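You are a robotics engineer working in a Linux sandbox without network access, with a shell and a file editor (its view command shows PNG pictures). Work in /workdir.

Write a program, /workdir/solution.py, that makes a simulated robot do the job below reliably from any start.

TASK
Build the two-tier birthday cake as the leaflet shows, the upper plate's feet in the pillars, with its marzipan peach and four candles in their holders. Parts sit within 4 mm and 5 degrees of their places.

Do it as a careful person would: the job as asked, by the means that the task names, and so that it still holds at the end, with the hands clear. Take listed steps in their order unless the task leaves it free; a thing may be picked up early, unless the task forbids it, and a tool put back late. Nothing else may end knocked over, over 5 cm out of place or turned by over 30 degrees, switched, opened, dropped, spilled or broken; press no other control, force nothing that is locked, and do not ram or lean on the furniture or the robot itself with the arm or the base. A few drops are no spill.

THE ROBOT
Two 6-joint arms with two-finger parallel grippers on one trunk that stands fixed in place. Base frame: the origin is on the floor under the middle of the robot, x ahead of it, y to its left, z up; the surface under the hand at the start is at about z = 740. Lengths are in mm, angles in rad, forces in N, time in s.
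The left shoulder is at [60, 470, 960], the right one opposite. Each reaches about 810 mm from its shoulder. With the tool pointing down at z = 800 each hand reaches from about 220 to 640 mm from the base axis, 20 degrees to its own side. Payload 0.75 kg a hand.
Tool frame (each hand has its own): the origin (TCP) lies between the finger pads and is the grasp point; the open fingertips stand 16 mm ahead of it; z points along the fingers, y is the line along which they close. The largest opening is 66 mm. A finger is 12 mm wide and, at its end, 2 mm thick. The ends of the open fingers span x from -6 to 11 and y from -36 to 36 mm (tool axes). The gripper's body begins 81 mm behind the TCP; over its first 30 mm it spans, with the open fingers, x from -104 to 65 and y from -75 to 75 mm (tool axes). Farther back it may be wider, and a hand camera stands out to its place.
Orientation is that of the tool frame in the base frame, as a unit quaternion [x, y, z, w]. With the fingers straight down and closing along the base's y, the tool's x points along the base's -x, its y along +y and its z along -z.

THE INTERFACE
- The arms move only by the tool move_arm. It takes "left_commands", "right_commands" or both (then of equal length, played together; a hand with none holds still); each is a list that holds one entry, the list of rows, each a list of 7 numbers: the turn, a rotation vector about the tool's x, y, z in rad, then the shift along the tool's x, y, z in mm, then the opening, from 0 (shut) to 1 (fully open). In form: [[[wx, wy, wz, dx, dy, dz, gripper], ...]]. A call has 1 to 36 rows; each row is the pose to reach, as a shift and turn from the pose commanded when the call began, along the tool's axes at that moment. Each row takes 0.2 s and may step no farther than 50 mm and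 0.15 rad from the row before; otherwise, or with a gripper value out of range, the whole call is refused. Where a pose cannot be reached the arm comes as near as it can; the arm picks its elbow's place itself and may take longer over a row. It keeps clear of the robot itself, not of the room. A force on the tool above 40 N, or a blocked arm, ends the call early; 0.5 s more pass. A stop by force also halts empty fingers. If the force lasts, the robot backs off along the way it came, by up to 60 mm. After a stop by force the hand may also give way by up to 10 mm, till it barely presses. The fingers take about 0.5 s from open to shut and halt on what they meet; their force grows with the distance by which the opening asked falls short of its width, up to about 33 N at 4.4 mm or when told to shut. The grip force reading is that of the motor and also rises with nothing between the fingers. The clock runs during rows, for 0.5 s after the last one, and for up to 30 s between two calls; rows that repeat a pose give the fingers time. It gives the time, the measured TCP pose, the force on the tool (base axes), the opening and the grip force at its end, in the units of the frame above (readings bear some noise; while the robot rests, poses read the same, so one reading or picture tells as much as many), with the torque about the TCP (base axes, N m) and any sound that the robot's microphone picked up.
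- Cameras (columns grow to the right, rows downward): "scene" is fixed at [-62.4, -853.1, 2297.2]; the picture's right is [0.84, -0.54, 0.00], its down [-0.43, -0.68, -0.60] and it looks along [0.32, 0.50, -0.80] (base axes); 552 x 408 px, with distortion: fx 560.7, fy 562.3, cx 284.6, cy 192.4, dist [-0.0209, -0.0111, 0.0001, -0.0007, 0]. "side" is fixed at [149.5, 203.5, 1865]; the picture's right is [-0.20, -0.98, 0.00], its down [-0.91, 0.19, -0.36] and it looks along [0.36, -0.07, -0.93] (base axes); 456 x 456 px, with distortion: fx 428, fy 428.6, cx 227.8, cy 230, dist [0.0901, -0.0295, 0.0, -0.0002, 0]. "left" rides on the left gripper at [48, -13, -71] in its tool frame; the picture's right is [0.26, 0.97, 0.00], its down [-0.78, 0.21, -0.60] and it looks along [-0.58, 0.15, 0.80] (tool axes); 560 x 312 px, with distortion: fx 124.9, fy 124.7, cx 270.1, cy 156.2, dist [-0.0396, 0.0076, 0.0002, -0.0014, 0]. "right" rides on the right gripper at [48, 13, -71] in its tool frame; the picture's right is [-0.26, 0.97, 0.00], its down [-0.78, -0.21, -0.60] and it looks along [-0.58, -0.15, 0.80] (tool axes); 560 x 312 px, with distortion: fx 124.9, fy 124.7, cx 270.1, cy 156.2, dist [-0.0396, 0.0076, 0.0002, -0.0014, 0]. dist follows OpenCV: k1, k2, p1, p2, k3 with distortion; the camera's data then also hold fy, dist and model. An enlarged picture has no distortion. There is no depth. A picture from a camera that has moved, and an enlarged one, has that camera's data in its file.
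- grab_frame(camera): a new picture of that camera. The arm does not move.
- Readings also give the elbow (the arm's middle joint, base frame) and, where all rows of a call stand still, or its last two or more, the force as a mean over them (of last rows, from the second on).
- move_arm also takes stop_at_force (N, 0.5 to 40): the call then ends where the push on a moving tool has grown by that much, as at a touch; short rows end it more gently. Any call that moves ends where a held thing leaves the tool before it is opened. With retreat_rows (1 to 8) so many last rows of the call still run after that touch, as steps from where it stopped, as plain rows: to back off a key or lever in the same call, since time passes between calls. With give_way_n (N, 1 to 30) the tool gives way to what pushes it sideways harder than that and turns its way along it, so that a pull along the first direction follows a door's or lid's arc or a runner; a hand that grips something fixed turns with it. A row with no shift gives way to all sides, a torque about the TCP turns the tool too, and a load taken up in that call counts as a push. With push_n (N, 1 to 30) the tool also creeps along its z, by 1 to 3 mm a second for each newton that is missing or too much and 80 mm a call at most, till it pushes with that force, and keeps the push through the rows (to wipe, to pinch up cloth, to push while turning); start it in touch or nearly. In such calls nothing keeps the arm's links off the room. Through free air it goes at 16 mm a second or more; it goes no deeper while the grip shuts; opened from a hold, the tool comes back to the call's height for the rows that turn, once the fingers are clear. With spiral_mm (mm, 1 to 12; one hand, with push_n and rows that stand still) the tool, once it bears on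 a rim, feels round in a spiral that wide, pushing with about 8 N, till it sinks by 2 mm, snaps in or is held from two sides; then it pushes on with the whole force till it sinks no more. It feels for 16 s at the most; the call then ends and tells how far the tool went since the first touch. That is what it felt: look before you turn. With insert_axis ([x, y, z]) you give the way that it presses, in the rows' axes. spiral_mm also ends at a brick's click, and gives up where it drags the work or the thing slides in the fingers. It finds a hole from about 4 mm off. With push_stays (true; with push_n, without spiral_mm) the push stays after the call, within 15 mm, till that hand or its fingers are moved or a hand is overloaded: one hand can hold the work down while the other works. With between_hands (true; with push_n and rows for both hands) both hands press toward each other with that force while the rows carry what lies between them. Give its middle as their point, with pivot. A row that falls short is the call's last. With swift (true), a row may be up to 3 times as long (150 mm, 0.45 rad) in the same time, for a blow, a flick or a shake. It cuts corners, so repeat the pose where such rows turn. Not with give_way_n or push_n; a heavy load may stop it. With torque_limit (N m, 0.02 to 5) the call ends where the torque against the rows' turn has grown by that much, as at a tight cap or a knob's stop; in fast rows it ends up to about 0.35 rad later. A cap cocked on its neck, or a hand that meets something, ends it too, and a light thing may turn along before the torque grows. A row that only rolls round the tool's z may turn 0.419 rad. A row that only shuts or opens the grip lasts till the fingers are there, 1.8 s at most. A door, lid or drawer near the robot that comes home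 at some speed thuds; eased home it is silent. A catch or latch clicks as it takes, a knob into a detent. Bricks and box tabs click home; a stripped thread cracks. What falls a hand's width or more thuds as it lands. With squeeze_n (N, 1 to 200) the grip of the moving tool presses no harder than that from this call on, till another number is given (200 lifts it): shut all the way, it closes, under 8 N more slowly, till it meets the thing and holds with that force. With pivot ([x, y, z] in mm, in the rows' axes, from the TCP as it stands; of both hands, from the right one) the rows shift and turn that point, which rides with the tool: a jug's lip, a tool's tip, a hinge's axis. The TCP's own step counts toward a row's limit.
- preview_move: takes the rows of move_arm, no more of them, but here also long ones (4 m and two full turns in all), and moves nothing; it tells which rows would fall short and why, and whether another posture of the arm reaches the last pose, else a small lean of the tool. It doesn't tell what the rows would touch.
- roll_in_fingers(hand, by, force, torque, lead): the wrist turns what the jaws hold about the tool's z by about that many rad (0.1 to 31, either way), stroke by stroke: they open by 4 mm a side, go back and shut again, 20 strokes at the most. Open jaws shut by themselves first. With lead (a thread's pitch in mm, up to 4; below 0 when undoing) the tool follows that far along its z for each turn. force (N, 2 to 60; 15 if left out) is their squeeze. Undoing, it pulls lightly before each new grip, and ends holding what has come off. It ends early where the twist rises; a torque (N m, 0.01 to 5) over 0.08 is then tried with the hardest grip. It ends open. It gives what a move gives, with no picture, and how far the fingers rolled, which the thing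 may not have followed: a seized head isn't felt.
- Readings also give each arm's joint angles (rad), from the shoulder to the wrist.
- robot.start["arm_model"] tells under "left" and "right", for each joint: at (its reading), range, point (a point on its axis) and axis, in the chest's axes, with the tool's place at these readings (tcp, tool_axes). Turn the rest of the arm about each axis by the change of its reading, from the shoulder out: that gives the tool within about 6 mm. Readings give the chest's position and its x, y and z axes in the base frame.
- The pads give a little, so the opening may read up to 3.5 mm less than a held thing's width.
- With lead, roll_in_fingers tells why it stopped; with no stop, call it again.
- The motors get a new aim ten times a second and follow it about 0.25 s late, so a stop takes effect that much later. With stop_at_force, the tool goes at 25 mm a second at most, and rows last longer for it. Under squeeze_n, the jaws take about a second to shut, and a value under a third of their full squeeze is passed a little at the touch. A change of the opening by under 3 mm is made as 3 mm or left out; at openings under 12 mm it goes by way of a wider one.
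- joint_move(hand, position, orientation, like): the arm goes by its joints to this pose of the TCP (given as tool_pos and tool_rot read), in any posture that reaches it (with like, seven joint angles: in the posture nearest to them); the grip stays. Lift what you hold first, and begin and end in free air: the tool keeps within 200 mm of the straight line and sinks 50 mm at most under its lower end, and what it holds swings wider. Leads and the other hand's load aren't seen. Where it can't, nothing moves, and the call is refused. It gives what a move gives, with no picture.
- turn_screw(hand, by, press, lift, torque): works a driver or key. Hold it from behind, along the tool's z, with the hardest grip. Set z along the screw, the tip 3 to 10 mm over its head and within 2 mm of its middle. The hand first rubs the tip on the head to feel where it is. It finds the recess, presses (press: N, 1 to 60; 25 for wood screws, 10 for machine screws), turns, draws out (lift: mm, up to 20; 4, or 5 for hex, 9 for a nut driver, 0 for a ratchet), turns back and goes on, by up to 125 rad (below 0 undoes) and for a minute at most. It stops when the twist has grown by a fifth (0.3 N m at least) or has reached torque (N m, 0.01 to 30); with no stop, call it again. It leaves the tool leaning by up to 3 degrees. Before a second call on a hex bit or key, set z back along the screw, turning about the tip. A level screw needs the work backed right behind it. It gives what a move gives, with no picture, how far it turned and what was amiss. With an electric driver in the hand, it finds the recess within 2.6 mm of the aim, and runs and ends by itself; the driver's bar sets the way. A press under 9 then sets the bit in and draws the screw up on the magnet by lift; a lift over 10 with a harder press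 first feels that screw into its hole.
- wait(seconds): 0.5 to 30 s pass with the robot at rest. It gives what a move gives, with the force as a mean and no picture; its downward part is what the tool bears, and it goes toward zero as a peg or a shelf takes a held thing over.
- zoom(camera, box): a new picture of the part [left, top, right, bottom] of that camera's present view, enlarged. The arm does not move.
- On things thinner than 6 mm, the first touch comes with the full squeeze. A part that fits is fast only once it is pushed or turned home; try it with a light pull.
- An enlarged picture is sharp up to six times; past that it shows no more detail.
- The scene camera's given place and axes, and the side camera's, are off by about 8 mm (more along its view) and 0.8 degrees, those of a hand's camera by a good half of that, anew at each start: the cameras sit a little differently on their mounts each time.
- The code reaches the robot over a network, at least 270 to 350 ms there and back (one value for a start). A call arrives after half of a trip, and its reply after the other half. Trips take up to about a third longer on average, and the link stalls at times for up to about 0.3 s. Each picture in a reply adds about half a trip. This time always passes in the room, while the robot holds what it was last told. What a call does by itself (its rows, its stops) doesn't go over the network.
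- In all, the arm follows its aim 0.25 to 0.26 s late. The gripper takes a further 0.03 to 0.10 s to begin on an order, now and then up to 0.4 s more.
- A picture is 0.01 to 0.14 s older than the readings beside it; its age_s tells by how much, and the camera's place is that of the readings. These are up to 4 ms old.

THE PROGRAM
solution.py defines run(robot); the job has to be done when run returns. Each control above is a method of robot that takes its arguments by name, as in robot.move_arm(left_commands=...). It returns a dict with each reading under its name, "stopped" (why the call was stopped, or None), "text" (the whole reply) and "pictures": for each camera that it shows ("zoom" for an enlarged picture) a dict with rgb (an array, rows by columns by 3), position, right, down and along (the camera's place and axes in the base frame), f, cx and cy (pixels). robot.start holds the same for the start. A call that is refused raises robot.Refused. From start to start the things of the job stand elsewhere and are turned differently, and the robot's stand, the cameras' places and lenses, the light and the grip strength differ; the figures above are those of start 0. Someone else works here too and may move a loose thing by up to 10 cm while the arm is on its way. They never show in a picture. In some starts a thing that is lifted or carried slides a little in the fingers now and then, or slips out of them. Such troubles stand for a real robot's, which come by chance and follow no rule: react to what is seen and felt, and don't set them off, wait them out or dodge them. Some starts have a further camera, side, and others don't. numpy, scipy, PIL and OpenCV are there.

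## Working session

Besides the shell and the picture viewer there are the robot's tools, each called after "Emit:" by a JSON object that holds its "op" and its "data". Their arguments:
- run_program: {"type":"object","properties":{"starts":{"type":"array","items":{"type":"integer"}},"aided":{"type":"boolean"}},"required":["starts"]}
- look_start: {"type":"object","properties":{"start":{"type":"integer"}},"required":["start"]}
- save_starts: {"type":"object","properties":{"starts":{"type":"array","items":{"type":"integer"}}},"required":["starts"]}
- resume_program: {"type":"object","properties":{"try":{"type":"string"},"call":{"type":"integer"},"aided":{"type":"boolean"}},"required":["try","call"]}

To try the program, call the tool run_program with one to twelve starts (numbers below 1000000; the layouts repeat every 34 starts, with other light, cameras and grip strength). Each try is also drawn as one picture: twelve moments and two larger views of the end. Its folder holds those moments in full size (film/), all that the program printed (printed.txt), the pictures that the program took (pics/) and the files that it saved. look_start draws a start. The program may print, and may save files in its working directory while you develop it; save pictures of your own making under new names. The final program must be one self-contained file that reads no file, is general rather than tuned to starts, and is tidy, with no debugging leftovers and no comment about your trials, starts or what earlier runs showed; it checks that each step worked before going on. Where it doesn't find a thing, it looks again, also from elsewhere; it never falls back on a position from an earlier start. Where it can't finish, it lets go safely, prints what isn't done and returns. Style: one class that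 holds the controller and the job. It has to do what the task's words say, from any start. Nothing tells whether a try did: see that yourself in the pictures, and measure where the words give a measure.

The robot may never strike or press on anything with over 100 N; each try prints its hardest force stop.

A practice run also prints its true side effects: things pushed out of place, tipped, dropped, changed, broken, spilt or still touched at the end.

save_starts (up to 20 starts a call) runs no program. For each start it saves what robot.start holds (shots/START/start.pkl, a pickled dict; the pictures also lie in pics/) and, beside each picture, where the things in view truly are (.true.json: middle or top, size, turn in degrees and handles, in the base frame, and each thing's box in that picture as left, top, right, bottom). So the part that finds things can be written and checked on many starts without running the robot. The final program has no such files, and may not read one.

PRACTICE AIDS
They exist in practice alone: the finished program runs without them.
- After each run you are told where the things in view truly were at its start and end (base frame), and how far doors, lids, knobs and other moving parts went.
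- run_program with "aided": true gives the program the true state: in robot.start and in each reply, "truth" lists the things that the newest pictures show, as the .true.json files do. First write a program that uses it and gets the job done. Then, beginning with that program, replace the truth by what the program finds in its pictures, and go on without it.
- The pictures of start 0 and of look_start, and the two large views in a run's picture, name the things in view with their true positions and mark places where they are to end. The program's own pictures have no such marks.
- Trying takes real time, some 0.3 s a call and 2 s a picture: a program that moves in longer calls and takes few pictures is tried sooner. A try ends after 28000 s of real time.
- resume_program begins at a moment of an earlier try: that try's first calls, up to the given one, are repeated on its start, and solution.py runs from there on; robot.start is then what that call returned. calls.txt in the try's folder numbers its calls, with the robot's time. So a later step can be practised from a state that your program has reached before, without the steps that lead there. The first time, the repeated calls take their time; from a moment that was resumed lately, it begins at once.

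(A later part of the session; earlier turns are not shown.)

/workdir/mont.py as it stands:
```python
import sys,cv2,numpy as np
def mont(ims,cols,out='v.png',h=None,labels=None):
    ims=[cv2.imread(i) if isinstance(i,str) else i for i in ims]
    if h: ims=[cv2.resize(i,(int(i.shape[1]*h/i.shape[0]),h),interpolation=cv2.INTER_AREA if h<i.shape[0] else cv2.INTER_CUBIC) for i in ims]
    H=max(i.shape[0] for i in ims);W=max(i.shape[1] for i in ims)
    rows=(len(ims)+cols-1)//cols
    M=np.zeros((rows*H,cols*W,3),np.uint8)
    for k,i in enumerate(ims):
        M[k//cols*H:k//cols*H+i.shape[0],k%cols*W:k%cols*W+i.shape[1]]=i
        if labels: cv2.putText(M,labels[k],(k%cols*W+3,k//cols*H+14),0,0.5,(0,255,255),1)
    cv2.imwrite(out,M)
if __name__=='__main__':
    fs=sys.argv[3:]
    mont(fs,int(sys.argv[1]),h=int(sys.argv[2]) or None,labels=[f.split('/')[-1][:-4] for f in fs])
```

```bash
cd /workdir; head -1 runs/004_start6/printed.txt; ls runs/004_start6; cat > kin.py <<'E'
import numpy as np
from scipy.spatial.transform import Rotation as Rot
np.set_printoptions(precision=2,suppress=True,linewidth=200)
IDX=[0,1,3,4,5,6]
class Kin:
    def __init__(s,m,chest=(0,0,960)):
        s.q0=np.array(m['at'])[IDX];s.p=np.array(m['point'])[IDX]+chest;s.a=np.array(m['axis'])[IDX];s.a/=np.linalg.norm(s.a,axis=1)[:,None]
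        s.T0=np.eye(4);s.T0[:3,:3]=Rot.from_matrix(np.array(m['tool_axes']).T).as_matrix();s.T0[:3,3]=np.array(m['tcp'])+chest
    def fk(s,q,jac=False):
        M=np.eye(4);A=[];P=[]
        for i in range(6):
            A.append(M[:3,:3]@s.a[i]);P.append(M[:3,:3]@s.p[i]+M[:3,3])
            E=np.eye(4);E[:3,:3]=Rot.from_rotvec(s.a[i]*(q[i]-s.q0[i])).as_matrix();E[:3,3]=s.p[i]-E[:3,:3]@s.p[i];M=M@E
        T=M@s.T0
        if jac: return T,np.vstack([np.cross(A,T[:3,3]-np.array(P)).T,np.array(A).T])
        return T
    def ik(s,T,q):
        q=np.array(q,float)
        for i in range(30):
            F,J=s.fk(q,True)
            e=np.r_[T[:3,3]-F[:3,3],Rot.from_matrix(T[:3,:3]@F[:3,:3].T).as_rotvec()]
            q+=np.linalg.solve(J,e)
            if np.abs(e).max()<1e-7:break
        return q
E
python3 - <<'E'
import pickle
from kin import *
m,log=pickle.load(open('runs/004_start6/log1.pkl','rb'))
K=Kin(m['left'])
print(np.linalg.norm(np.diff(np.vstack([K.p,K.T0[:3,3]]),axis=0),axis=1))
for h,T,r,t in log:
    q=np.array(r['left_joint angles'])[IDX]
    qc=K.ik(T,q)
    print('%.1f %.2f'%(r['time'],t),T[:3,3],np.array(r['left_tool_pos'])-T[:3,3],(K.fk(q)[:3,3]-r['left_tool_pos']).round(1),(q*1000).astype(int),((qc-q)*1000).round(0).astype(int),r['left_contact_force'])
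E
```

```text
/workdir/runs/004_start6 ['.link', 'solution.py', 'printed.txt', 'pics'] 2
calls.txt
film
film.png
log1.pkl
pics
printed.txt
solution.py
[ 48.   305.89 200.04  99.91 104.71  95.01]
0.9 0.45 [340.3  97.  992. ] [-0.2  0.6 -2.9] [-0.6  0.1 -0.6] [ 927  398 1257    0 1510  923] [ 0 -5 -3 -1 -3  1] [-8.1, 10.7, -7.2]
3.8 1.27 [480. 110. 960.] [-0.5 -2.1  8.4] [ 0.3  0.7 -0.1] [ 717  251 1859 -260   68  276] [ -4  12   9  26 -16 -35] [0.7, -4.4, 5.6]
4.8 0.47 [480. 110. 960.] [-0.2 -2.   8.2] [-0.1  0.2  0.4] [ 717  251 1861 -258   61  274] [ -4  12   7  24  -9 -33] [-0.1, -3.2, 5.6]
5.8 0.45 [480. 110. 960.] [-0.3 -1.8  7.7] [ 0.  -0.  -0.3] [ 717  253 1861 -258   61  274] [ -4  10   7  24  -9 -33] [0.3, -2.5, 5.4]
6.9 0.60 [480. 110. 960.] [-0.4 -1.6  7.4] [ 0.  -0.3 -0.1] [ 717  253 1862 -258   59  274] [ -4  10   6  24  -7 -33] [-0.5, -2.6, 5.0]
8.0 0.47 [481.5 110.  960. ] [-0.9 -0.3  5.9] [-0.  -0.4  0.3] [ 714  255 1862 -241   59  253] [ -4  12   1  52  -5 -58] [-2.4, 1.0, 4.0]
9.1 0.51 [483. 110. 960.] [-1.9  0.1  4.4] [-0.  -0.2  0.1] [ 712  258 1862 -215   59  225] [ -4  12  -4  68  -4 -74] [-5.8, 4.0, 2.8]
10.2 0.47 [484.5 110.  960. ] [-2.8  0.5  2.4] [-0.2 -0.1 -0.2] [ 710  262 1862 -180   59  188] [ -5  11  -9  73  -3 -78] [-9.6, 7.3, 1.6]
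11.3 0.45 [486. 110. 960.] [-3.3  1.3  2.5] [-0.4 -0.2  0. ] [ 707  262 1861 -126   59  133] [ -4  14 -12  57  -1 -62] [-10.6, 10.0, -0.7]
12.3 0.58 [487.5 110.  960. ] [-3.1  1.1  2.8] [0.3 0.2 0.5] [ 703  265 1855  -80   59   87] [ -2  14 -11  47   1 -54] [-11.4, 9.8, 0.3]
13.3 0.43 [489. 110. 960.] [-2.9  0.7  3.6] [-0.2 -0.5  0.1] [ 702  269 1848  -23   61   28] [ -4  14  -9  24   0 -29] [-11.0, 8.8, -1.1]
14.4 0.45 [487.5 110.  960. ] [-1.   0.8  3.4] [ 0.2 -0.1 -0.4] [ 700  271 1847   -9   61   14] [  1   8  -3 -24  -1  19] [-9.0, 5.1, 0.0]
15.5 0.45 [486. 110. 960.] [0.9 0.7 3.6] [-0.1  0.2 -0.6] [ 700  271 1847  -26   61   30] [  3   5   2 -43  -3  41] [-3.1, 3.8, 1.9]
16.8 0.54 [484.5 110.  960. ] [2.  0.3 3.4] [-0.1  0.1 -0.4] [ 702  271 1847  -70   61   79] [  3   2   6 -37  -5  31] [5.3, -3.7, 3.4]
17.8 0.58 [483. 110. 960.] [2.1 0.6 1.6] [ 0.1  0.5 -0.7] [ 703  271 1852  -93   61  101] [  5  -1   6 -54  -6  50] [6.0, -4.6, 5.2]
18.9 0.44 [481.5 110.  960. ] [ 2.6  0.7 -0.1] [ 0.1  0.4 -0.2] [ 705  271 1855 -129   61  140] [  5  -4   8 -60  -7  55] [7.1, -5.6, 3.8]
19.9 0.44 [480. 110. 960.] [ 2.   0.7 -2.1] [-0.4 -0.2 -0.7] [ 710  271 1862 -188   59  202] [  3  -8   6 -46  -7  39] [7.9, -7.8, 1.1]
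21.0 0.48 [478.5 110.  960. ] [ 1.8  0.6 -3.8] [ 0.   0.1 -0.6] [ 712  271 1866 -227   59  241] [  3 -11   7 -54  -8  49] [7.0, -6.7, 0.2]
22.1 0.48 [477. 110. 960.] [ 1.7  0.5 -5.8] [-0.3 -0.2 -0.3] [ 716  271 1871 -284   58  300] [  2 -14   7 -46  -8  40] [8.4, -7.9, -1.3]
23.3 0.65 [475.5 110.  960. ] [ 2.   1.4 -7.4] [ 0.1 -0.   0.4] [ 716  269 1876 -312   58  328] [  5 -15   7 -68  -8  64] [9.7, -9.6, -1.4]
24.4 0.46 [474. 110. 960.] [ 2.2  1.  -8.6] [-0.1  0.2  0.1] [ 719  269 1880 -361   58  379] [  4 -18   7 -72  -9  67] [10.3, -10.5, -1.9]
25.5 0.47 [472.5 110.  960. ] [ 1.9  0.5 -9.5] [-0.4 -0.1 -0.7] [ 723  269 1885 -396   56  415] [  3 -21   7 -90  -8  86] [10.3, -10.7, -2.4]
26.7 0.49 [471. 110. 960.] [ 1.5  0.9 -9.9] [-0.  -0.4  0.1] [ 726  265 1890 -468   56  490] [  2 -20   7 -73  -8  67] [9.3, -9.6, -3.9]
27.7 0.42 [472.5 110.  960. ] [ 0.   0.9 -9.6] [ 0.2 -0.5  0.2] [ 726  265 1890 -487   54  506] [  0 -17   2   1  -6  -5] [6.9, -8.2, -2.7]
28.8 0.59 [474. 110. 960.] [-1.5  0.9 -9.5] [ 0.2 -0.6  0.6] [ 726  264 1890 -485   54  504] [ -3 -13  -3  52  -5 -58] [3.6, -4.3, -2.4]
29.8 0.44 [475.5 110.  960. ] [-2.7  0.5 -9.2] [-0.3 -0.2  0.3] [ 726  264 1890 -469   54  489] [ -5 -10  -7  89  -4 -97] [-0.8, 2.1, -3.6]
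30.9 0.46 [477. 110. 960.] [-2.8  1.5 -8.1] [-0.5 -0.6 -0.1] [ 723  264 1888 -431   54  447] [  -5   -7  -10  101   -4 -107] [-3.7, 4.8, -1.4]
32.1 0.50 [478.5 110.  960. ] [-3.5  0.6 -6.6] [ 0.2 -0.   0.3] [ 721  264 1883 -389   54  405] [  -6   -4  -10  108   -3 -115] [-4.1, 5.0, -2.2]
33.1 0.45 [480. 110. 960.] [-3.3  1.4 -5.5] [-0.2  0.  -0.2] [ 717  264 1881 -321   54  335] [ -4  -1 -13  87  -2 -94] [-4.7, 6.6, -1.2]
34.1 0.61 [480.  111.5 960. ] [-2.5  0.5 -5.2] [ 0.   0.3 -0.2] [ 714  264 1880 -293   54  305] [  -4   -3   -8   99   -4 -105] [-2.2, 3.3, -1.7]
35.3 0.52 [480. 113. 960.] [-1.9 -0.3 -5. ] [-0.3  0.1 -0.5] [ 712  264 1880 -237   54  246] [ -5  -6  -4  85  -5 -90] [0.9, -1.1, -0.9]
36.4 0.51 [480.  114.5 960. ] [-1.3 -0.9 -4.9] [-0.1  0.2 -0.7] [ 709  264 1880 -201   54  208] [  -5   -9    1   96   -7 -100] [5.5, -8.5, -1.4]
37.4 0.47 [480. 116. 960.] [-0.9 -1.2 -5.5] [-0.2 -0.5 -0.2] [ 707  264 1881 -159   52  168] [  -6  -11    4  104   -7 -112] [8.6, -9.5, 0.4]
38.6 0.52 [480.  117.5 960. ] [-0.7 -1.6 -6.3] [0.3 0.1 0.8] [ 703  262 1883 -124   52  129] [  -5  -12    6  123   -8 -129] [8.8, -9.6, 0.5]
39.6 0.64 [480. 119. 960.] [-1.  -1.3 -7.9] [ 0.1  0.2 -0.1] [ 700  262 1890  -72   49   75] [  -5  -15    3  129   -7 -134] [10.5, -10.0, -0.9]
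40.6 0.45 [480.  117.5 960. ] [-1.2  0.3 -7.9] [ 0.1 -0.1 -0.1] [ 700  262 1890  -44   49   49] [ -2 -12  -1  43  -5 -49] [0.9, -1.9, -2.2]
41.7 0.47 [480. 116. 960.] [-1.1  1.7 -7.6] [-0.  -0.  -0.4] [ 700  262 1890  -42   49   49] [  1  -9  -5 -13  -4   7] [-1.4, 0.6, -2.1]
42.8 0.52 [480.  114.5 960. ] [-1.2  2.7 -7.1] [ 0.2  0.6 -0.9] [ 700  262 1890  -58   49   63] [  4  -7  -9 -47  -2  45] [-1.3, 2.6, -4.4]
43.8 0.49 [480. 113. 960.] [-0.9  2.5 -5.3] [ 0.1  0.4 -0.6] [ 703  262 1885  -98   49  108] [  4  -4  -9 -54   0  48] [-5.7, 6.3, -4.5]
44.9 0.67 [480.  111.5 960. ] [-0.9  2.9 -4. ] [ 0.3  0.3 -0.5] [ 705  262 1881 -120   51  129] [  5  -1  -9 -74  -1  71] [-6.1, 7.0, -3.9]
46.0 0.49 [480. 110. 960.] [-0.9  3.5 -3.1] [ 0.3  0.1 -0.3] [ 707  262 1878 -145   52  154] [  6   1 -10 -89   0  87] [-6.9, 7.6, -3.1]
47.0 0.52 [480.  108.5 960. ] [-0.6  2.9 -0.8] [ 0.3  0.6 -0.8] [ 710  262 1873 -199   54  213] [  6   4  -9 -71   0  66] [-7.8, 8.1, -1.9]
48.0 0.51 [480. 107. 960.] [-1.   3.5 -0.6] [-0.1  0.  -0.4] [ 714  262 1871 -239   56  253] [  5   7 -11 -65   1  61] [-7.0, 8.0, -0.9]
49.1 0.51 [480.  105.5 960. ] [-0.5  3.   1.8] [ 0.   0.1 -0.1] [ 717  262 1864 -284   58  300] [  5  10  -9 -50   1  46] [-7.9, 11.2, -0.1]
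50.1 0.63 [480. 104. 960.] [-1.3  3.2  2.4] [-0.4 -0.1 -0.6] [ 721  262 1864 -316   58  333] [  4  12 -13 -46   3  43] [-8.0, 10.5, 1.1]
51.2 0.49 [480.  102.5 960. ] [-0.5  2.7  3.3] [-0.1 -0.3  0.3] [ 724  265 1855 -363   61  382] [  3  12  -8 -25   2  22] [-8.1, 12.1, 0.2]
52.2 0.45 [480. 101. 960.] [-1.1  2.8  3.6] [-0.4 -0.3  0.6] [ 728  265 1852 -380   66  401] [  2  15  -9 -32   0  28] [-7.9, 11.9, -0.3]
53.2 0.47 [480.  102.5 960. ] [-1.   1.1  3.8] [-0.4 -0.1  0.4] [ 728  265 1852 -382   66  401] [-1 12 -5 -6 -3  3] [-5.2, 5.1, 1.0]
54.4 0.50 [480. 104. 960.] [-0.6  0.   3.7] [-0.2  0.2  0.5] [ 726  265 1852 -372   66  391] [ -1   9  -1  10  -5 -15] [0.6, -2.7, 2.6]
55.4 0.67 [480.  105.5 960. ] [-0.1 -0.6  3.4] [0.1 0.4 0.7] [ 723  265 1852 -344   66  361] [ -1   7   3  10  -7 -15] [3.3, -6.1, 2.0]
56.5 0.46 [480. 107. 960.] [ 0.6 -0.8  3. ] [-0.4  0.  -0.8] [ 721  267 1854 -325   65  340] [ -2   2   6  21  -8 -26] [3.0, -7.0, 2.4]
57.5 0.47 [480.  108.5 960. ] [ 0.5 -1.3  2. ] [-0.3  0.  -0.8] [ 719  267 1857 -309   63  325] [ -3  -1   7  39  -9 -46] [4.1, -6.3, 2.5]
58.7 0.52 [480. 110. 960.] [ 0.6 -0.8 -0.1] [ 0.2  0.2 -0.2] [ 714  267 1861 -251   61  264] [ -1  -4   7  17  -9 -23] [5.7, -8.3, 1.4]
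59.9 0.53 [480.  110.  961.5] [ 0.2 -0.6 -2.1] [ 0.1 -0.1  0.9] [ 714  265 1862 -223   61  236] [ -1  -4   4   8  -4 -13] [4.2, -5.9, -0.9]
60.9 0.62 [480. 110. 963.] [ 0.1 -0.4 -3.5] [ 0.1 -0.4  0.8] [ 714  265 1862 -209   61  222] [ -1  -7   2   9   0 -15] [3.8, -4.1, -2.5]
61.9 0.47 [480.  110.  964.5] [-0.5 -0.2 -6. ] [ 0.3 -0.2  0.9] [ 714  265 1862 -197   66  211] [ -1  -9   0  11   0 -18] [0.6, -0.7, -4.6]
63.0 0.48 [480. 110. 966.] [-0.5 -0.1 -7.4] [ 0.1 -0.1  0.5] [ 714  265 1862 -194   68  208] [ -1 -12  -2  20   2 -27] [3.0, -3.6, -5.1]
64.0 0.47 [480.  110.  967.5] [-0.9  0.3 -9.5] [ 0.1 -0.1  0.3] [ 714  265 1862 -180   73  194] [ -1 -14  -4  16   2 -23] [2.8, -3.0, -5.8]
65.1 0.47 [480. 110. 969.] [ -1.3   0.8 -11.5] [-0.  -0.1 -0.2] [ 714  265 1862 -169   79  183] [ -1 -17  -6  15   0 -21] [3.0, -2.6, -6.5]
66.2 0.65 [480.  110.  967.5] [-1.4  0.7 -9.7] [-0.1 -0.2  0. ] [ 714  264 1862 -154   79  166] [ -1 -13  -4 -10  -4   5] [4.1, -4.4, -3.8]
67.2 0.46 [480. 110. 966.] [-1.   0.7 -7.7] [-0.3 -0.4 -0.1] [ 714  264 1862 -155   77  166] [ -1 -11  -2 -19  -7  15] [6.0, -5.4, -1.6]
68.2 0.45 [480.  110.  964.5] [-0.7  0.5 -5.5] [-0.1 -0.5 -0. ] [ 714  264 1862 -171   72  183] [ -1  -8   0 -15  -6  10] [9.0, -7.5, -0.3]
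69.3 0.45 [480. 110. 963.] [-0.4  0.4 -3.5] [-0.4 -0.3 -0.7] [ 714  264 1864 -188   68  201] [ -1  -6   0 -12  -7   6] [6.5, -5.2, 1.7]
70.4 0.47 [480.  110.  961.5] [-0.2  0.5 -1.9] [-0.5 -0.5 -0.4] [ 714  264 1864 -194   66  206] [ -1  -3   2 -21  -9  17] [5.5, -5.5, 1.2]
71.5 0.63 [480. 110. 960.] [ 0.  -0.1  0.5] [-0.2 -0.3 -0.5] [ 714  264 1864 -211   61  222] [ -1  -1   4 -23  -9  19] [4.8, -4.7, 2.6]
72.5 0.46 [480.  110.  958.5] [ 0.2 -0.2  2.4] [-0.4 -0.3 -0.9] [ 714  264 1866 -225   56  236] [ -1   2   4 -31  -8  27] [2.9, -3.9, 3.8]
73.5 0.44 [480. 110. 957.] [ 0.6 -0.3  4.2] [-0.5 -0.5 -0.6] [ 714  264 1866 -241   52  251] [ -1   5   6 -41  -8  38] [1.2, -3.2, 3.7]
74.7 0.48 [480.  110.  955.5] [ 0.5 -0.3  5.4] [-0.6 -0.5 -0.6] [ 714  264 1868 -244   49  255] [ -1   7   6 -70 -10  66] [2.6, -4.9, 4.5]
75.7 0.45 [480. 110. 954.] [ 0.2 -0.4  6.4] [-0.2 -0.6  0.1] [ 714  264 1869 -251   45  262] [  -1   10    6 -102  -10   99] [3.0, -4.8, 4.9]
76.8 0.62 [480.  110.  952.5] [ 0.1 -0.3  7.6] [ 0.   0.7 -0.7] [ 712  264 1873 -269   42  278] [   1   13    4 -134  -11  133] [2.3, -3.9, 5.3]
77.8 0.47 [480. 110. 951.] [ 0.2 -0.3  9. ] [0.2 0.3 0. ] [ 712  264 1873 -281   38  291] [   1   16    6 -188  -11  186] [-0.3, -0.8, 6.0]
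78.9 0.47 [480.  110.  952.5] [ 0.3 -0.2  7.2] [0.1 0.2 0.3] [ 712  264 1873 -291   38  302] [   1   13    4 -112   -7  109] [-1.5, 0.9, 4.1]
79.9 0.46 [480. 110. 954.] [0.3 0.  5.5] [-0.   0.2 -0.4] [ 712  265 1874 -302   38  312] [  1   9   1 -51  -3  49] [-1.1, 1.0, 2.2]
81.0 0.46 [480.  110.  955.5] [0.1 0.5 3.4] [ 0.   0.2 -0.4] [ 712  265 1874 -302   42  312] [  1   6   0 -12  -3   9] [-1.9, 3.2, 0.9]
82.1 0.64 [480. 110. 957.] [-0.1  1.   1. ] [0.1 0.1 0.1] [ 712  265 1873 -295   47  307] [  1   4  -1  13  -3 -18] [-4.3, 4.6, -1.3]
83.2 0.47 [480.  110.  958.5] [-0.3  1.3 -0.9] [ 0.   0.1 -0.2] [ 712  265 1873 -276   51  290] [  1   1  -3  20  -3 -27] [-2.2, 2.3, -2.7]
84.2 0.45 [480. 110. 960.] [-0.5  1.3 -2.9] [-0.1  0.3 -0.2] [ 712  265 1873 -260   54  274] [  1  -2  -5  26  -2 -33] [-4.0, 5.2, -3.7]
```

```bash
cd /workdir
cat > base.py <<'E'
import numpy as np, cv2, pickle, time
from scipy.spatial.transform import Rotation as Rot
np.set_printoptions(precision=2,suppress=True,linewidth=200)
IDX=[0,1,3,4,5,6]
SIDE={'left':-1.,'right':1.}
SH={'left':np.array([60,470,960.]),'right':np.array([60,-470,960.])}
L1,L2,L3,BEND=305.85,300.0,199.7,0.196
LO=np.array([-3.054,-1.815,.035,-3.054,-1.832,-3.054]);HI=np.array([3.054,1.221,3.106,3.054,2.199,3.054])
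def Rz(a): c,s=np.cos(a),np.sin(a); return np.array([[c,-s,0],[s,c,0],[0,0,1.]])
def Ry(a): c,s=np.cos(a),np.sin(a); return np.array([[c,0,s],[0,1,0],[-s,0,c]])
def pose(R,p): T=np.eye(4);T[:3,:3]=R;T[:3,3]=p;return T
def unit(v): v=np.asarray(v,float); return v/np.linalg.norm(v)
def fk(h,q):
    s=SIDE[h];A=Rz(s*q[0]);B=A@Ry(q[1]+q[2]);R=B@Rz(s*q[3])@Ry(q[4])@Rz(s*q[5])
    return pose(R,SH[h]+L1*(A@Ry(q[1]+BEND))[:,2]+L2*B[:,2]+L3*R[:,2])
def iks(h,T):
    s=SIDE[h];w=T[:3,3]-L3*T[:3,2]-SH[h];d=np.linalg.norm(w)
    c=(d*d-L1*L1-L2*L2)/(2*L1*L2)
    if abs(c)>=1: return []
    e=np.arccos(c);a=np.arctan2(w[1],w[0])
    q2=np.arctan2(np.hypot(w[0],w[1]),w[2])-np.arctan2(L2*np.sin(e),L1+L2*c)-BEND;q3=e+BEND
    W=(Rz(a)@Ry(q2+q3)).T@T[:3,:3];out=[]
    for f in (1,-1):
        out.append(np.array([s*a,q2,q3,s*np.arctan2(f*W[1,2],f*W[0,2]),f*np.arccos(np.clip(W[2,2],-1,1)),s*np.arctan2(f*W[2,1],-f*W[2,0])]))
    return [q for q in out if (q>LO).all() and (q<HI).all()]
def ik(h,T,near):
    S=iks(h,T)
    return min(S,key=lambda q:np.abs(q-near).sum()) if S else None
def tool(heading,elev,roll,p):
    return pose(Rz(np.radians(heading))@Ry(np.radians(90+elev))@Rz(np.radians(roll)),p)
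def campose(p): return pose(Rot.from_matrix(np.array([p['right'],p['down'],p['along']]).T).as_matrix(),p['position'])
def proj(p,P,T=None):
    T=campose(p) if T is None else T
    d=(np.asarray(P,float)-T[:3,3])@T[:3,:3];x=d[...,:2]/d[...,2:]
    if 'dist' in p:
        k=p['dist'];r2=(x**2).sum(-1,keepdims=True);x=x*(1+k[0]*r2+k[1]*r2*r2)
    return x*[p['f'],p.get('fy',p['f'])]+[p['cx'],p['cy']]
class Dev:
    def __init__(s,robot):
        s.robot=robot;s.r=robot.start;s.log=[];s.pics=[];s.g={'left':1,'right':1}
        s.cam=dict(robot.start['pictures'])
        s.cmd={h:s.read(h) for h in SIDE};s.u={h:s.q(h) for h in SIDE}
        s.mount={h:np.linalg.inv(s.read(h))@campose(s.cam[h]) for h in SIDE}
    def read(s,h): return pose(Rot.from_quat(s.r[h+'_tool_rot']).as_matrix(),s.r[h+'_tool_pos'])
    def q(s,h):
        q=np.array(s.r[h+'_joint angles'])[IDX];k=ik(h,s.read(h),q)
        return q if k is None or abs(q[4])<.15 else k
    def rec(s,h,tag): s.log.append(dict(h=h,tag=tag,u=s.u[h].copy(),q=s.q(h),r={k:v for k,v in s.r.items() if k not in('pictures','text')}))
    def jump(s,h,T,near=None):
        q=ik(h,T,s.u[h] if near is None else near)
        s.r=s.robot.joint_move(hand=h,position=T[:3,3].tolist(),orientation=Rot.from_matrix(T[:3,:3]).as_quat().tolist(),like=np.insert(q,2,0).tolist())
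        s.cmd[h]=T.copy();s.u[h]=q;s.rec(h,'jump')
        if s.r['stopped']: print('STOP',s.r['stopped'])
    def play(s,h,qs,tag='',**kw):
        for i in range(0,len(qs),36):
            rows=[];I=np.linalg.inv(s.cmd[h])
            for q in qs[i:i+36]:
                D=I@fk(h,q);rows.append([*Rot.from_matrix(D[:3,:3]).as_rotvec(),*D[:3,3],s.g[h]])
            s.r=s.robot.move_arm(**{h+'_commands':[np.array(rows).tolist()]},**kw)
            s.cmd[h]=fk(h,q);s.u[h]=np.array(q);s.rec(h,tag)
            if s.r['stopped']: print('STOP',s.r['stopped'])
    def goq(s,h,q,tag='',hold=0):
        q0=s.u[h];n=1
        while True:
            qs=[q0+(q-q0)*k/n for k in range(n+1)];Ts=[fk(h,x) for x in qs]
            if all(np.linalg.norm(a[:3,3]-b[:3,3])<40 and Rot.from_matrix(a[:3,:3].T@b[:3,:3]).magnitude()<.14 for a,b in zip(Ts,Ts[1:])) and np.abs(q-q0).max()/n<.2: break
            n+=1
        s.play(h,qs[1:]+[q]*hold,tag)
    def go(s,h,T,tag='',hold=0):
        q=ik(h,T,s.u[h])
        if q is None: print('unreachable',T[:3,3]);return False
        s.goq(h,q,tag,hold);return True
    def zoom(s,c,P,k=6,tag=''):
        p=s.cam[c];H,W=p['rgb'].shape[:2]
        uv=proj(p,P,s.read(c)@s.mount[c] if c in SIDE else None)
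        w,hh=W/k,H/k;x=np.clip(uv[0]-w/2,0,W-w);y=np.clip(uv[1]-hh/2,0,H-hh)
        t=time.time()
        z=s.robot.zoom(camera=c,box=[float(x),float(y),float(x+w),float(y+hh)])['pictures']['zoom']
        return s.keep(z,c,tag,time.time()-t)
    def grab(s,c,tag=''):
        t=time.time();return s.keep(s.robot.grab_frame(camera=c)['pictures'][c],c,tag,time.time()-t)
    def keep(s,z,c,tag,dt):
        z=dict(z,cam=c,tag=tag,dt=dt,q={h:s.q(h) for h in SIDE},T={h:s.read(h) for h in SIDE},u=dict(s.u),gap={h:s.r[h+'_finger_gap'] for h in SIDE});s.pics.append(z);return z
    def save(s): pickle.dump(dict(log=s.log,pics=s.pics,truth=s.robot.start.get('truth')),open('data.pkl','wb'))
E
cat > solution.py <<'E'
import sys; sys.path.insert(0,'/workdir')
from base import *
def run(robot):
    t0=time.time()
    d=Dev(robot);tr={t['name']:np.array(t['centre']) for t in robot.start['truth']}
    try:
        d.jump('left',tool(0,70,0,[330,560,1050]));d.jump('right',tool(0,70,0,[300,-420,1000]))
        C=tr['large cake']+[0,0,41]
        for c in ('scene','side'):
            d.grab(c,'all')
            d.zoom(c,C,5,'lc');d.zoom(c,tr['small cake'],6,'sc');d.zoom(c,tr['cake pillar'],6,'pb');d.zoom(c,tr['birthday candle']+[0,70,0],4,'cb')
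        rng=np.random.default_rng(1)
        for h in ('left','right'):
            az=np.degrees(np.arctan2(*(C-SH[h])[1::-1]));n=0
            while n<(20 if h=='left' else 12):
                T=tool(az+rng.uniform(-40,40),rng.uniform(30,85),rng.uniform(-100,100),[0,0,0])
                T[:3,3]=C-T[:3,2]*rng.uniform(100,150)-T[:3,0]*20
                q=ik(h,T,d.u[h])
                if q is None or q[4]<.3 or T[2,3]<900 or q[2]<.5: continue
                n+=1
                d.go(h,T,'pose',hold=2);d.zoom(h,C,2.2,'pose')
                if n in(1,) and h=='left':
                    for j in range(6):
                        for st in [1,1,-1,-1,-1,-1,1,1]:
                            q=d.u[h].copy();q[j]+=st*[.012,.025,.02,.02,.02,.03][j];d.goq(h,q,'j%d'%j,hold=1);d.zoom(h,C,2.2,'j%d'%j)
            d.go(h,tool(0,70,0,[330,-SIDE[h]*470,1050]))
    finally: d.save();print(time.time()-t0,time.ctime(t0))
E
```

```text
(no output)
```

Emit:
{"op": "run_program", "data": {"starts": [6,20,13], "aided": true}}

```text
start 6: the program ran to its end; ended at 220 s after 174 calls; force stops 0; side effects: none; picture: runs/005_start6/film.png
truly, at the start (base frame, mm): cake pillar middle [462.0, 284.0, 803.0], turned -111.0 degrees; cake pillar middle [444.0, 237.0, 803.0], turned -111.0 degrees; cake pillar middle [509.0, 266.0, 803.0], turned -111.0 degrees; cake pillar middle [491.0, 220.0, 803.0], turned -111.0 degrees; small cake middle [705.0, 378.0, 804.0], turned -67.0 degrees; candle holder middle [490.0, -173.0, 747.0], turned 15.0 degrees; birthday candle middle [590.0, -139.0, 776.0], turned -94.0 degrees; candle holder middle [542.0, -416.0, 748.0], turned 127.0 degrees; birthday candle middle [587.0, -184.0, 776.0], turned -94.0 degrees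; candle holder middle [638.0, -321.0, 748.0], turned 166.0 degrees; birthday candle middle [584.0, -229.0, 776.0], turned -94.0 degrees; candle holder middle [435.0, -336.0, 748.0], turned 173.0 degrees; birthday candle middle [582.0, -274.0, 776.0], turned -94.0 degrees; marzipan peach middle [497.0, -58.0, 754.0], turned -67.0 degrees; pillar block middle [476.0, 252.0, 760.0], turned -111.0 degrees; large cake middle [579.0, 30.0, 781.0], turned -90.0 degrees
truly, at the end (base frame, mm): cake pillar middle [462.0, 284.0, 803.0], turned -111.0 degrees; cake pillar middle [444.0, 237.0, 803.0], turned -111.0 degrees; cake pillar middle [509.0, 266.0, 803.0], turned -111.0 degrees; cake pillar middle [491.0, 220.0, 803.0], turned -111.0 degrees; small cake middle [705.0, 378.0, 804.0], turned -67.0 degrees; candle holder middle [490.0, -173.0, 747.0], turned 15.0 degrees; birthday candle middle [590.0, -139.0, 776.0], turned -94.0 degrees; candle holder middle [542.0, -416.0, 748.0], turned 127.0 degrees; birthday candle middle [587.0, -184.0, 776.0], turned -94.0 degrees; candle holder middle [638.0, -321.0, 748.0], turned 166.0 degrees; birthday candle middle [584.0, -229.0, 776.0], turned -94.0 degrees; candle holder middle [435.0, -336.0, 748.0], turned 173.0 degrees; birthday candle middle [582.0, -274.0, 776.0], turned -94.0 degrees; marzipan peach middle [497.0, -58.0, 754.0], turned -67.0 degrees; pillar block middle [476.0, 252.0, 760.0], turned -111.0 degrees; candle block middle [560.0, -225.0, 753.0], turned -94.0 degrees
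141.6949725151062 Thu Dec 31 08:25:08 2026

start 20: the program ran to its end; ended at 228 s after 174 calls; force stops 0; side effects: none; picture: runs/005_start20/film.png
truly, at the start (base frame, mm): cake pillar middle [428.0, 344.0, 803.0], turned -117.0 degrees; cake pillar middle [405.0, 300.0, 803.0], turned -117.0 degrees; cake pillar middle [472.0, 321.0, 803.0], turned -117.0 degrees; cake pillar middle [449.0, 277.0, 803.0], turned -117.0 degrees; small cake middle [635.0, 451.0, 804.0], turned -58.0 degrees; candle holder middle [603.0, -272.0, 748.0], turned 136.0 degrees; birthday candle middle [509.0, -113.0, 776.0], turned -90.0 degrees; candle holder middle [556.0, -157.0, 748.0], turned 124.0 degrees; birthday candle middle [509.0, -158.0, 776.0], turned -90.0 degrees; candle holder middle [410.0, -287.0, 747.0], turned 175.0 degrees; birthday candle middle [509.0, -203.0, 776.0], turned -90.0 degrees; candle holder middle [386.0, -240.0, 748.0], turned -21.0 degrees; birthday candle middle [509.0, -248.0, 776.0], turned -90.0 degrees; marzipan peach middle [419.0, -223.0, 761.0], turned -27.0 degrees; large cake middle [529.0, 80.0, 781.0], turned -90.0 degrees; candle block middle [484.0, -200.0, 753.0], turned -90.0 degrees
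truly, at the end (base frame, mm): cake pillar middle [428.0, 344.0, 803.0], turned -117.0 degrees; cake pillar middle [405.0, 300.0, 803.0], turned -117.0 degrees; cake pillar middle [472.0, 321.0, 803.0], turned -117.0 degrees; cake pillar middle [449.0, 277.0, 803.0], turned -117.0 degrees; small cake middle [635.0, 451.0, 804.0], turned -58.0 degrees; candle holder middle [603.0, -272.0, 748.0], turned 136.0 degrees; birthday candle middle [509.0, -113.0, 776.0], turned -90.0 degrees; candle holder middle [556.0, -157.0, 748.0], turned 124.0 degrees; birthday candle middle [509.0, -158.0, 776.0], turned -90.0 degrees; candle holder middle [410.0, -287.0, 747.0], turned 175.0 degrees; birthday candle middle [509.0, -203.0, 776.0], turned -90.0 degrees; candle holder middle [386.0, -240.0, 748.0], turned -21.0 degrees; birthday candle middle [509.0, -248.0, 776.0], turned -90.0 degrees; marzipan peach middle [419.0, -223.0, 761.0], turned -27.0 degrees; pillar block middle [439.0, 311.0, 760.0], turned -117.0 degrees; peach wedge middle [473.0, -705.0, 751.0], turned 0.0 degrees
143.700336933136 Thu Dec 31 08:25:08 2026

start 13: the program ran to its end; ended at 223 s after 174 calls; force stops 0; side effects: none; picture: runs/005_start13/film.png
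truly, at the start (base frame, mm): cake pillar middle [533.0, 293.0, 803.0], turned -102.0 degrees; cake pillar middle [523.0, 244.0, 803.0], turned -102.0 degrees; cake pillar middle [582.0, 282.0, 803.0], turned -102.0 degrees; cake pillar middle [572.0, 233.0, 803.0], turned -102.0 degrees; small cake middle [599.0, 428.0, 804.0], turned -91.0 degrees; candle holder middle [643.0, -231.0, 748.0], turned 145.0 degrees; birthday candle middle [569.0, -138.0, 776.0], turned -92.0 degrees; candle holder middle [527.0, -414.0, 748.0], turned 98.0 degrees; birthday candle middle [567.0, -183.0, 776.0], turned -92.0 degrees; candle holder middle [562.0, -422.0, 748.0], turned 116.0 degrees; birthday candle middle [565.0, -228.0, 776.0], turned -92.0 degrees; candle holder middle [457.0, -389.0, 748.0], turned 93.0 degrees; birthday candle middle [564.0, -273.0, 776.0], turned -92.0 degrees; marzipan peach middle [386.0, -246.0, 749.0], turned 137.0 degrees; large cake middle [579.0, 30.0, 781.0], turned -90.0 degrees; pillar block middle [552.0, 263.0, 760.0], turned -102.0 degrees
truly, at the end (base frame, mm): cake pillar middle [533.0, 293.0, 803.0], turned -102.0 degrees; cake pillar middle [523.0, 244.0, 803.0], turned -102.0 degrees; cake pillar middle [582.0, 282.0, 803.0], turned -102.0 degrees; cake pillar middle [572.0, 233.0, 803.0], turned -102.0 degrees; small cake middle [599.0, 428.0, 804.0], turned -91.0 degrees; candle holder middle [643.0, -231.0, 748.0], turned 145.0 degrees; birthday candle middle [569.0, -138.0, 776.0], turned -92.0 degrees; candle holder middle [527.0, -414.0, 748.0], turned 98.0 degrees; birthday candle middle [567.0, -183.0, 776.0], turned -92.0 degrees; candle holder middle [562.0, -422.0, 748.0], turned 116.0 degrees; birthday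 candle middle [565.0, -228.0, 776.0], turned -92.0 degrees; candle holder middle [457.0, -389.0, 748.0], turned 93.0 degrees; birthday candle middle [564.0, -273.0, 776.0], turned -92.0 degrees; marzipan peach middle [386.0, -246.0, 749.0], turned 137.0 degrees; wooden riser middle [599.0, 428.0, 762.0], turned -91.0 degrees; pillar block middle [552.0, 263.0, 760.0], turned -102.0 degrees
142.8752954006195 Thu Dec 31 08:25:08 2026
```

```bash
cd /workdir; python3 - <<'E'
from base import *
from mont import mont
D=pickle.load(open('runs/005_start20/data.pkl','rb'))
P=D['pics'];print([(p['cam'],p['tag'],round(p['dt'],1),p['rgb'].shape) for p in P[:12]])
ims=[P[i]['rgb'][:,:,::-1] for i in (1,2,3,4,10,60,62,80,85)]
mont(ims,3)
E
```

```text
[('scene', 'all', 0.5, (408, 552, 3)), ('scene', 'lc', 0.5, (411, 552, 3)), ('scene', 'sc', 0.6, (411, 552, 3)), ('scene', 'pb', 0.5, (411, 552, 3)), ('scene', 'cb', 0.5, (411, 552, 3)), ('side', 'all', 0.6, (456, 456, 3)), ('side', 'lc', 0.5, (456, 456, 3)), ('side', 'sc', 0.5, (456, 456, 3)), ('side', 'pb', 0.5, (456, 456, 3)), ('side', 'cb', 0.5, (456, 456, 3)), ('left', 'pose', 0.5, (312, 560, 3)), ('left', 'j0', 0.7, (312, 560, 3))]
```

View /workdir/v.png

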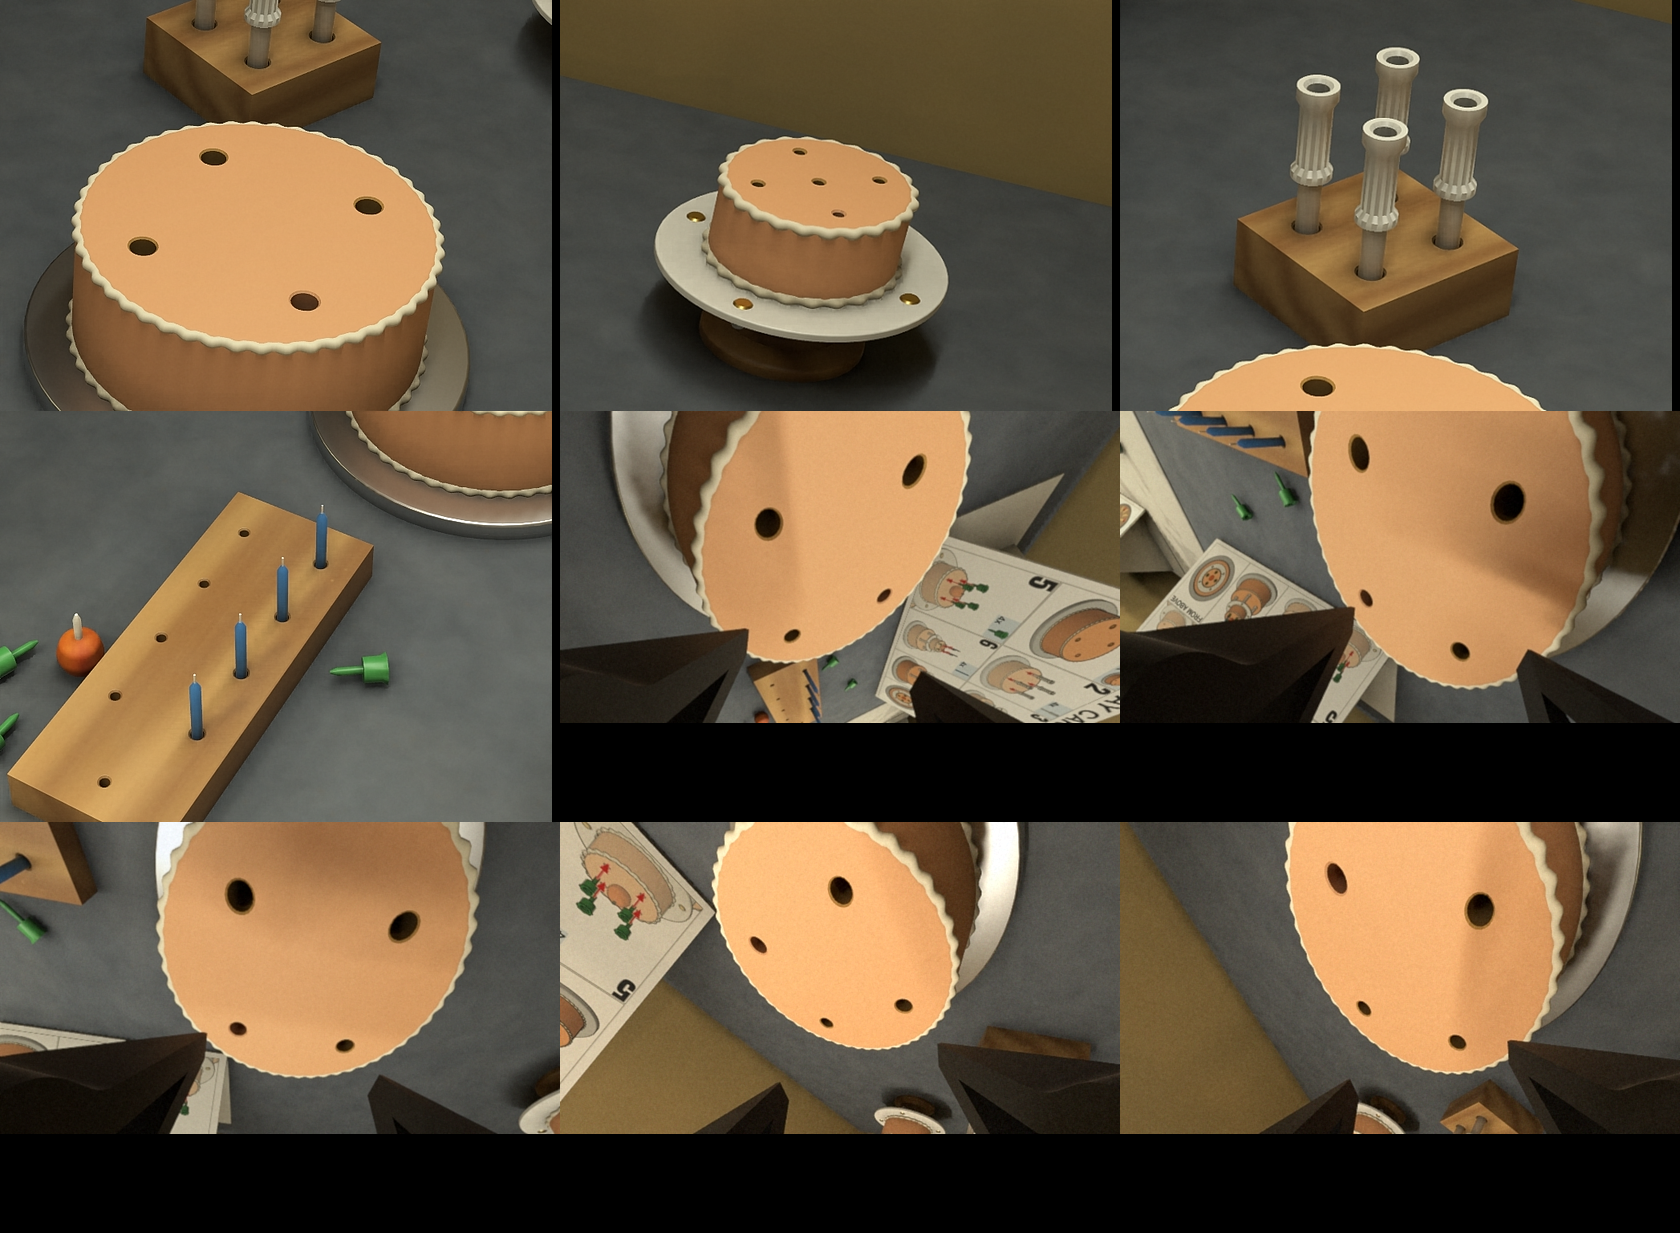

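```bash
cd /workdir; cat > cal1.py <<'E'
from base import *
from scipy.optimize import least_squares
from scipy import ndimage as ndi
def holes(rgb):
    f=cv2.GaussianBlur(rgb.astype(np.float32),(0,0),.7);R,G,B=f.transpose(2,0,1)
    m=((R>130)&(R>1.2*G)&(R<1.75*G)&(G>1.2*B)).astype(np.uint8)
    cs,hi=cv2.findContours(m,cv2.RETR_CCOMP,cv2.CHAIN_APPROX_NONE);out=[]
    for c,h in zip(cs,hi[0]):
        if h[3]<0 or len(c)<12 or cv2.contourArea(cs[h[3]])<3000: continue
        (x,y),(a,b),an=cv2.fitEllipse(c)
        if R[int(y),int(x)]>130: continue
        g=R+G+B
        for it in range(2):
            t=np.linspace(0,2*np.pi,48,endpoint=False);M=Rz(np.radians(an))[:2,:2]
            p=np.c_[a/2*np.cos(t),b/2*np.sin(t)]@M.T+[x,y];n=np.c_[np.cos(t)/a,np.sin(t)/b]@M.T;n/=np.linalg.norm(n,axis=1)[:,None]
            s=np.arange(6,-3,-.1);pp=p[:,None]+s[None,:,None]*n[:,None]
            v=ndi.map_coordinates(g,[pp[...,1],pp[...,0]],order=1);v/=v[:,:15].mean(1,keepdims=True)
            k=(v<.87).argmax(1);e=pp[np.arange(48),k][k>0]
            if len(e)<20:break
            (x,y),(a,b),an=cv2.fitEllipse(e.astype(np.float32))
        else: out.append((np.array([x,y]),e))
    return out
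def back(p,uv,z,T=None):
    T=campose(p) if T is None else T
    uv=np.atleast_2d(uv);d=np.c_[(uv-[p['cx'],p['cy']])/p['f'],np.ones(len(uv))]@T[:3,:3].T
    return T[:3,3]+d*((z-T[2,3])/d[:,2:])
def nudge(T,x): return pose(Rot.from_rotvec(x[3:]).as_matrix()@T[:3,:3],T[:3,3]+x[:3])
if __name__=='__main__':
  for s in (6,20,13):
    D=pickle.load(open(f'runs/005_start{s}/data.pkl','rb'))
    for p in D['pics']:
        if p['tag'] in('lc','sc'):
            H=holes(p['rgb']);z=821 if p['tag']=='lc' else 832
            if len(H)<4: continue
            P=np.array([back(p,e,z).mean(0) for c,e in H]);c=P.mean(0)
            print(s,p['cam'],p['tag'],c,np.linalg.norm(P-c,axis=1),np.degrees(np.arctan2(*(P-c).T[1::-1]))%90,np.array([np.linalg.norm(back(p,e,z)-k,axis=1).mean() for (_,e),k in zip(H,P)]))
E
python3 cal1.py
```

```text
6 scene lc [571.19  37.8  821.  ] [61.56 61.36 61.49 61.38] [45.74 45.87 46.04 45.86] [7.58 7.93 7.95 7.94]
6 scene sc [694.84 396.48 832.  ] [32.02 31.71  0.14 31.77 31.74] [23.07 23.46 69.87 23.78 23.34] [3.67 4.07 4.02 4.03 3.97]
6 side lc [576.5   28.73 821.  ] [60.3  60.37 60.27 60.45] [45.34 45.56 45.7  45.43] [7.82 7.56 7.81 7.84]
6 side sc [700.43 378.39 832.  ] [31.14 31.28  0.14 31.07 31.42] [22.97 22.39 62.32 23.09 23.19] [3.99 3.43 3.96 3.99 3.98]
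20 scene lc [526.84  62.42 821.  ] [58.45 58.57 58.65 58.22] [45.46 44.98 45.2  45.54] [7.21 7.55 7.54 7.54]
20 scene sc [629.2  420.61 832.  ] [30.09 30.1   0.14 30.22 29.77] [32.44 32.18 89.31 32.57 32.82] [3.4  3.81 3.8  3.76 3.79]
20 side lc [517.22  44.07 821.  ] [58.54 59.46 59.48 58.79] [44.47 44.74 44.5  44.49] [7.72 7.7  7.28 7.68]
20 side sc [620.77 405.04 832.  ] [30.14 30.74  0.14 30.52 30.33] [31.22 31.43 67.38 32.   31.47] [3.86 3.34 3.86 3.88 3.82]
13 scene lc [587.68  33.08 821.  ] [60.33 60.45 60.32 60.48] [44.8  44.9  45.05 44.92] [7.79 7.48 7.8  7.81]
13 scene sc [608.22 431.5  832.  ] [31.39 31.15  0.15 31.21 31.03] [88.47 88.65 77.08 89.05 88.64] [3.49 3.94 3.89 4.   3.84]
13 side lc [584.66  23.78 821.  ] [60.68 60.64 60.66 60.66] [44.94 44.97 44.96 44.92] [7.78 7.78 7.76 7.57]
13 side sc [604.93 426.26 832.  ] [31.36 31.38  0.06 31.5  31.35] [88.56 88.64 67.43 88.61 88.7 ] [3.87 3.85 3.87 3.6  3.85]
```

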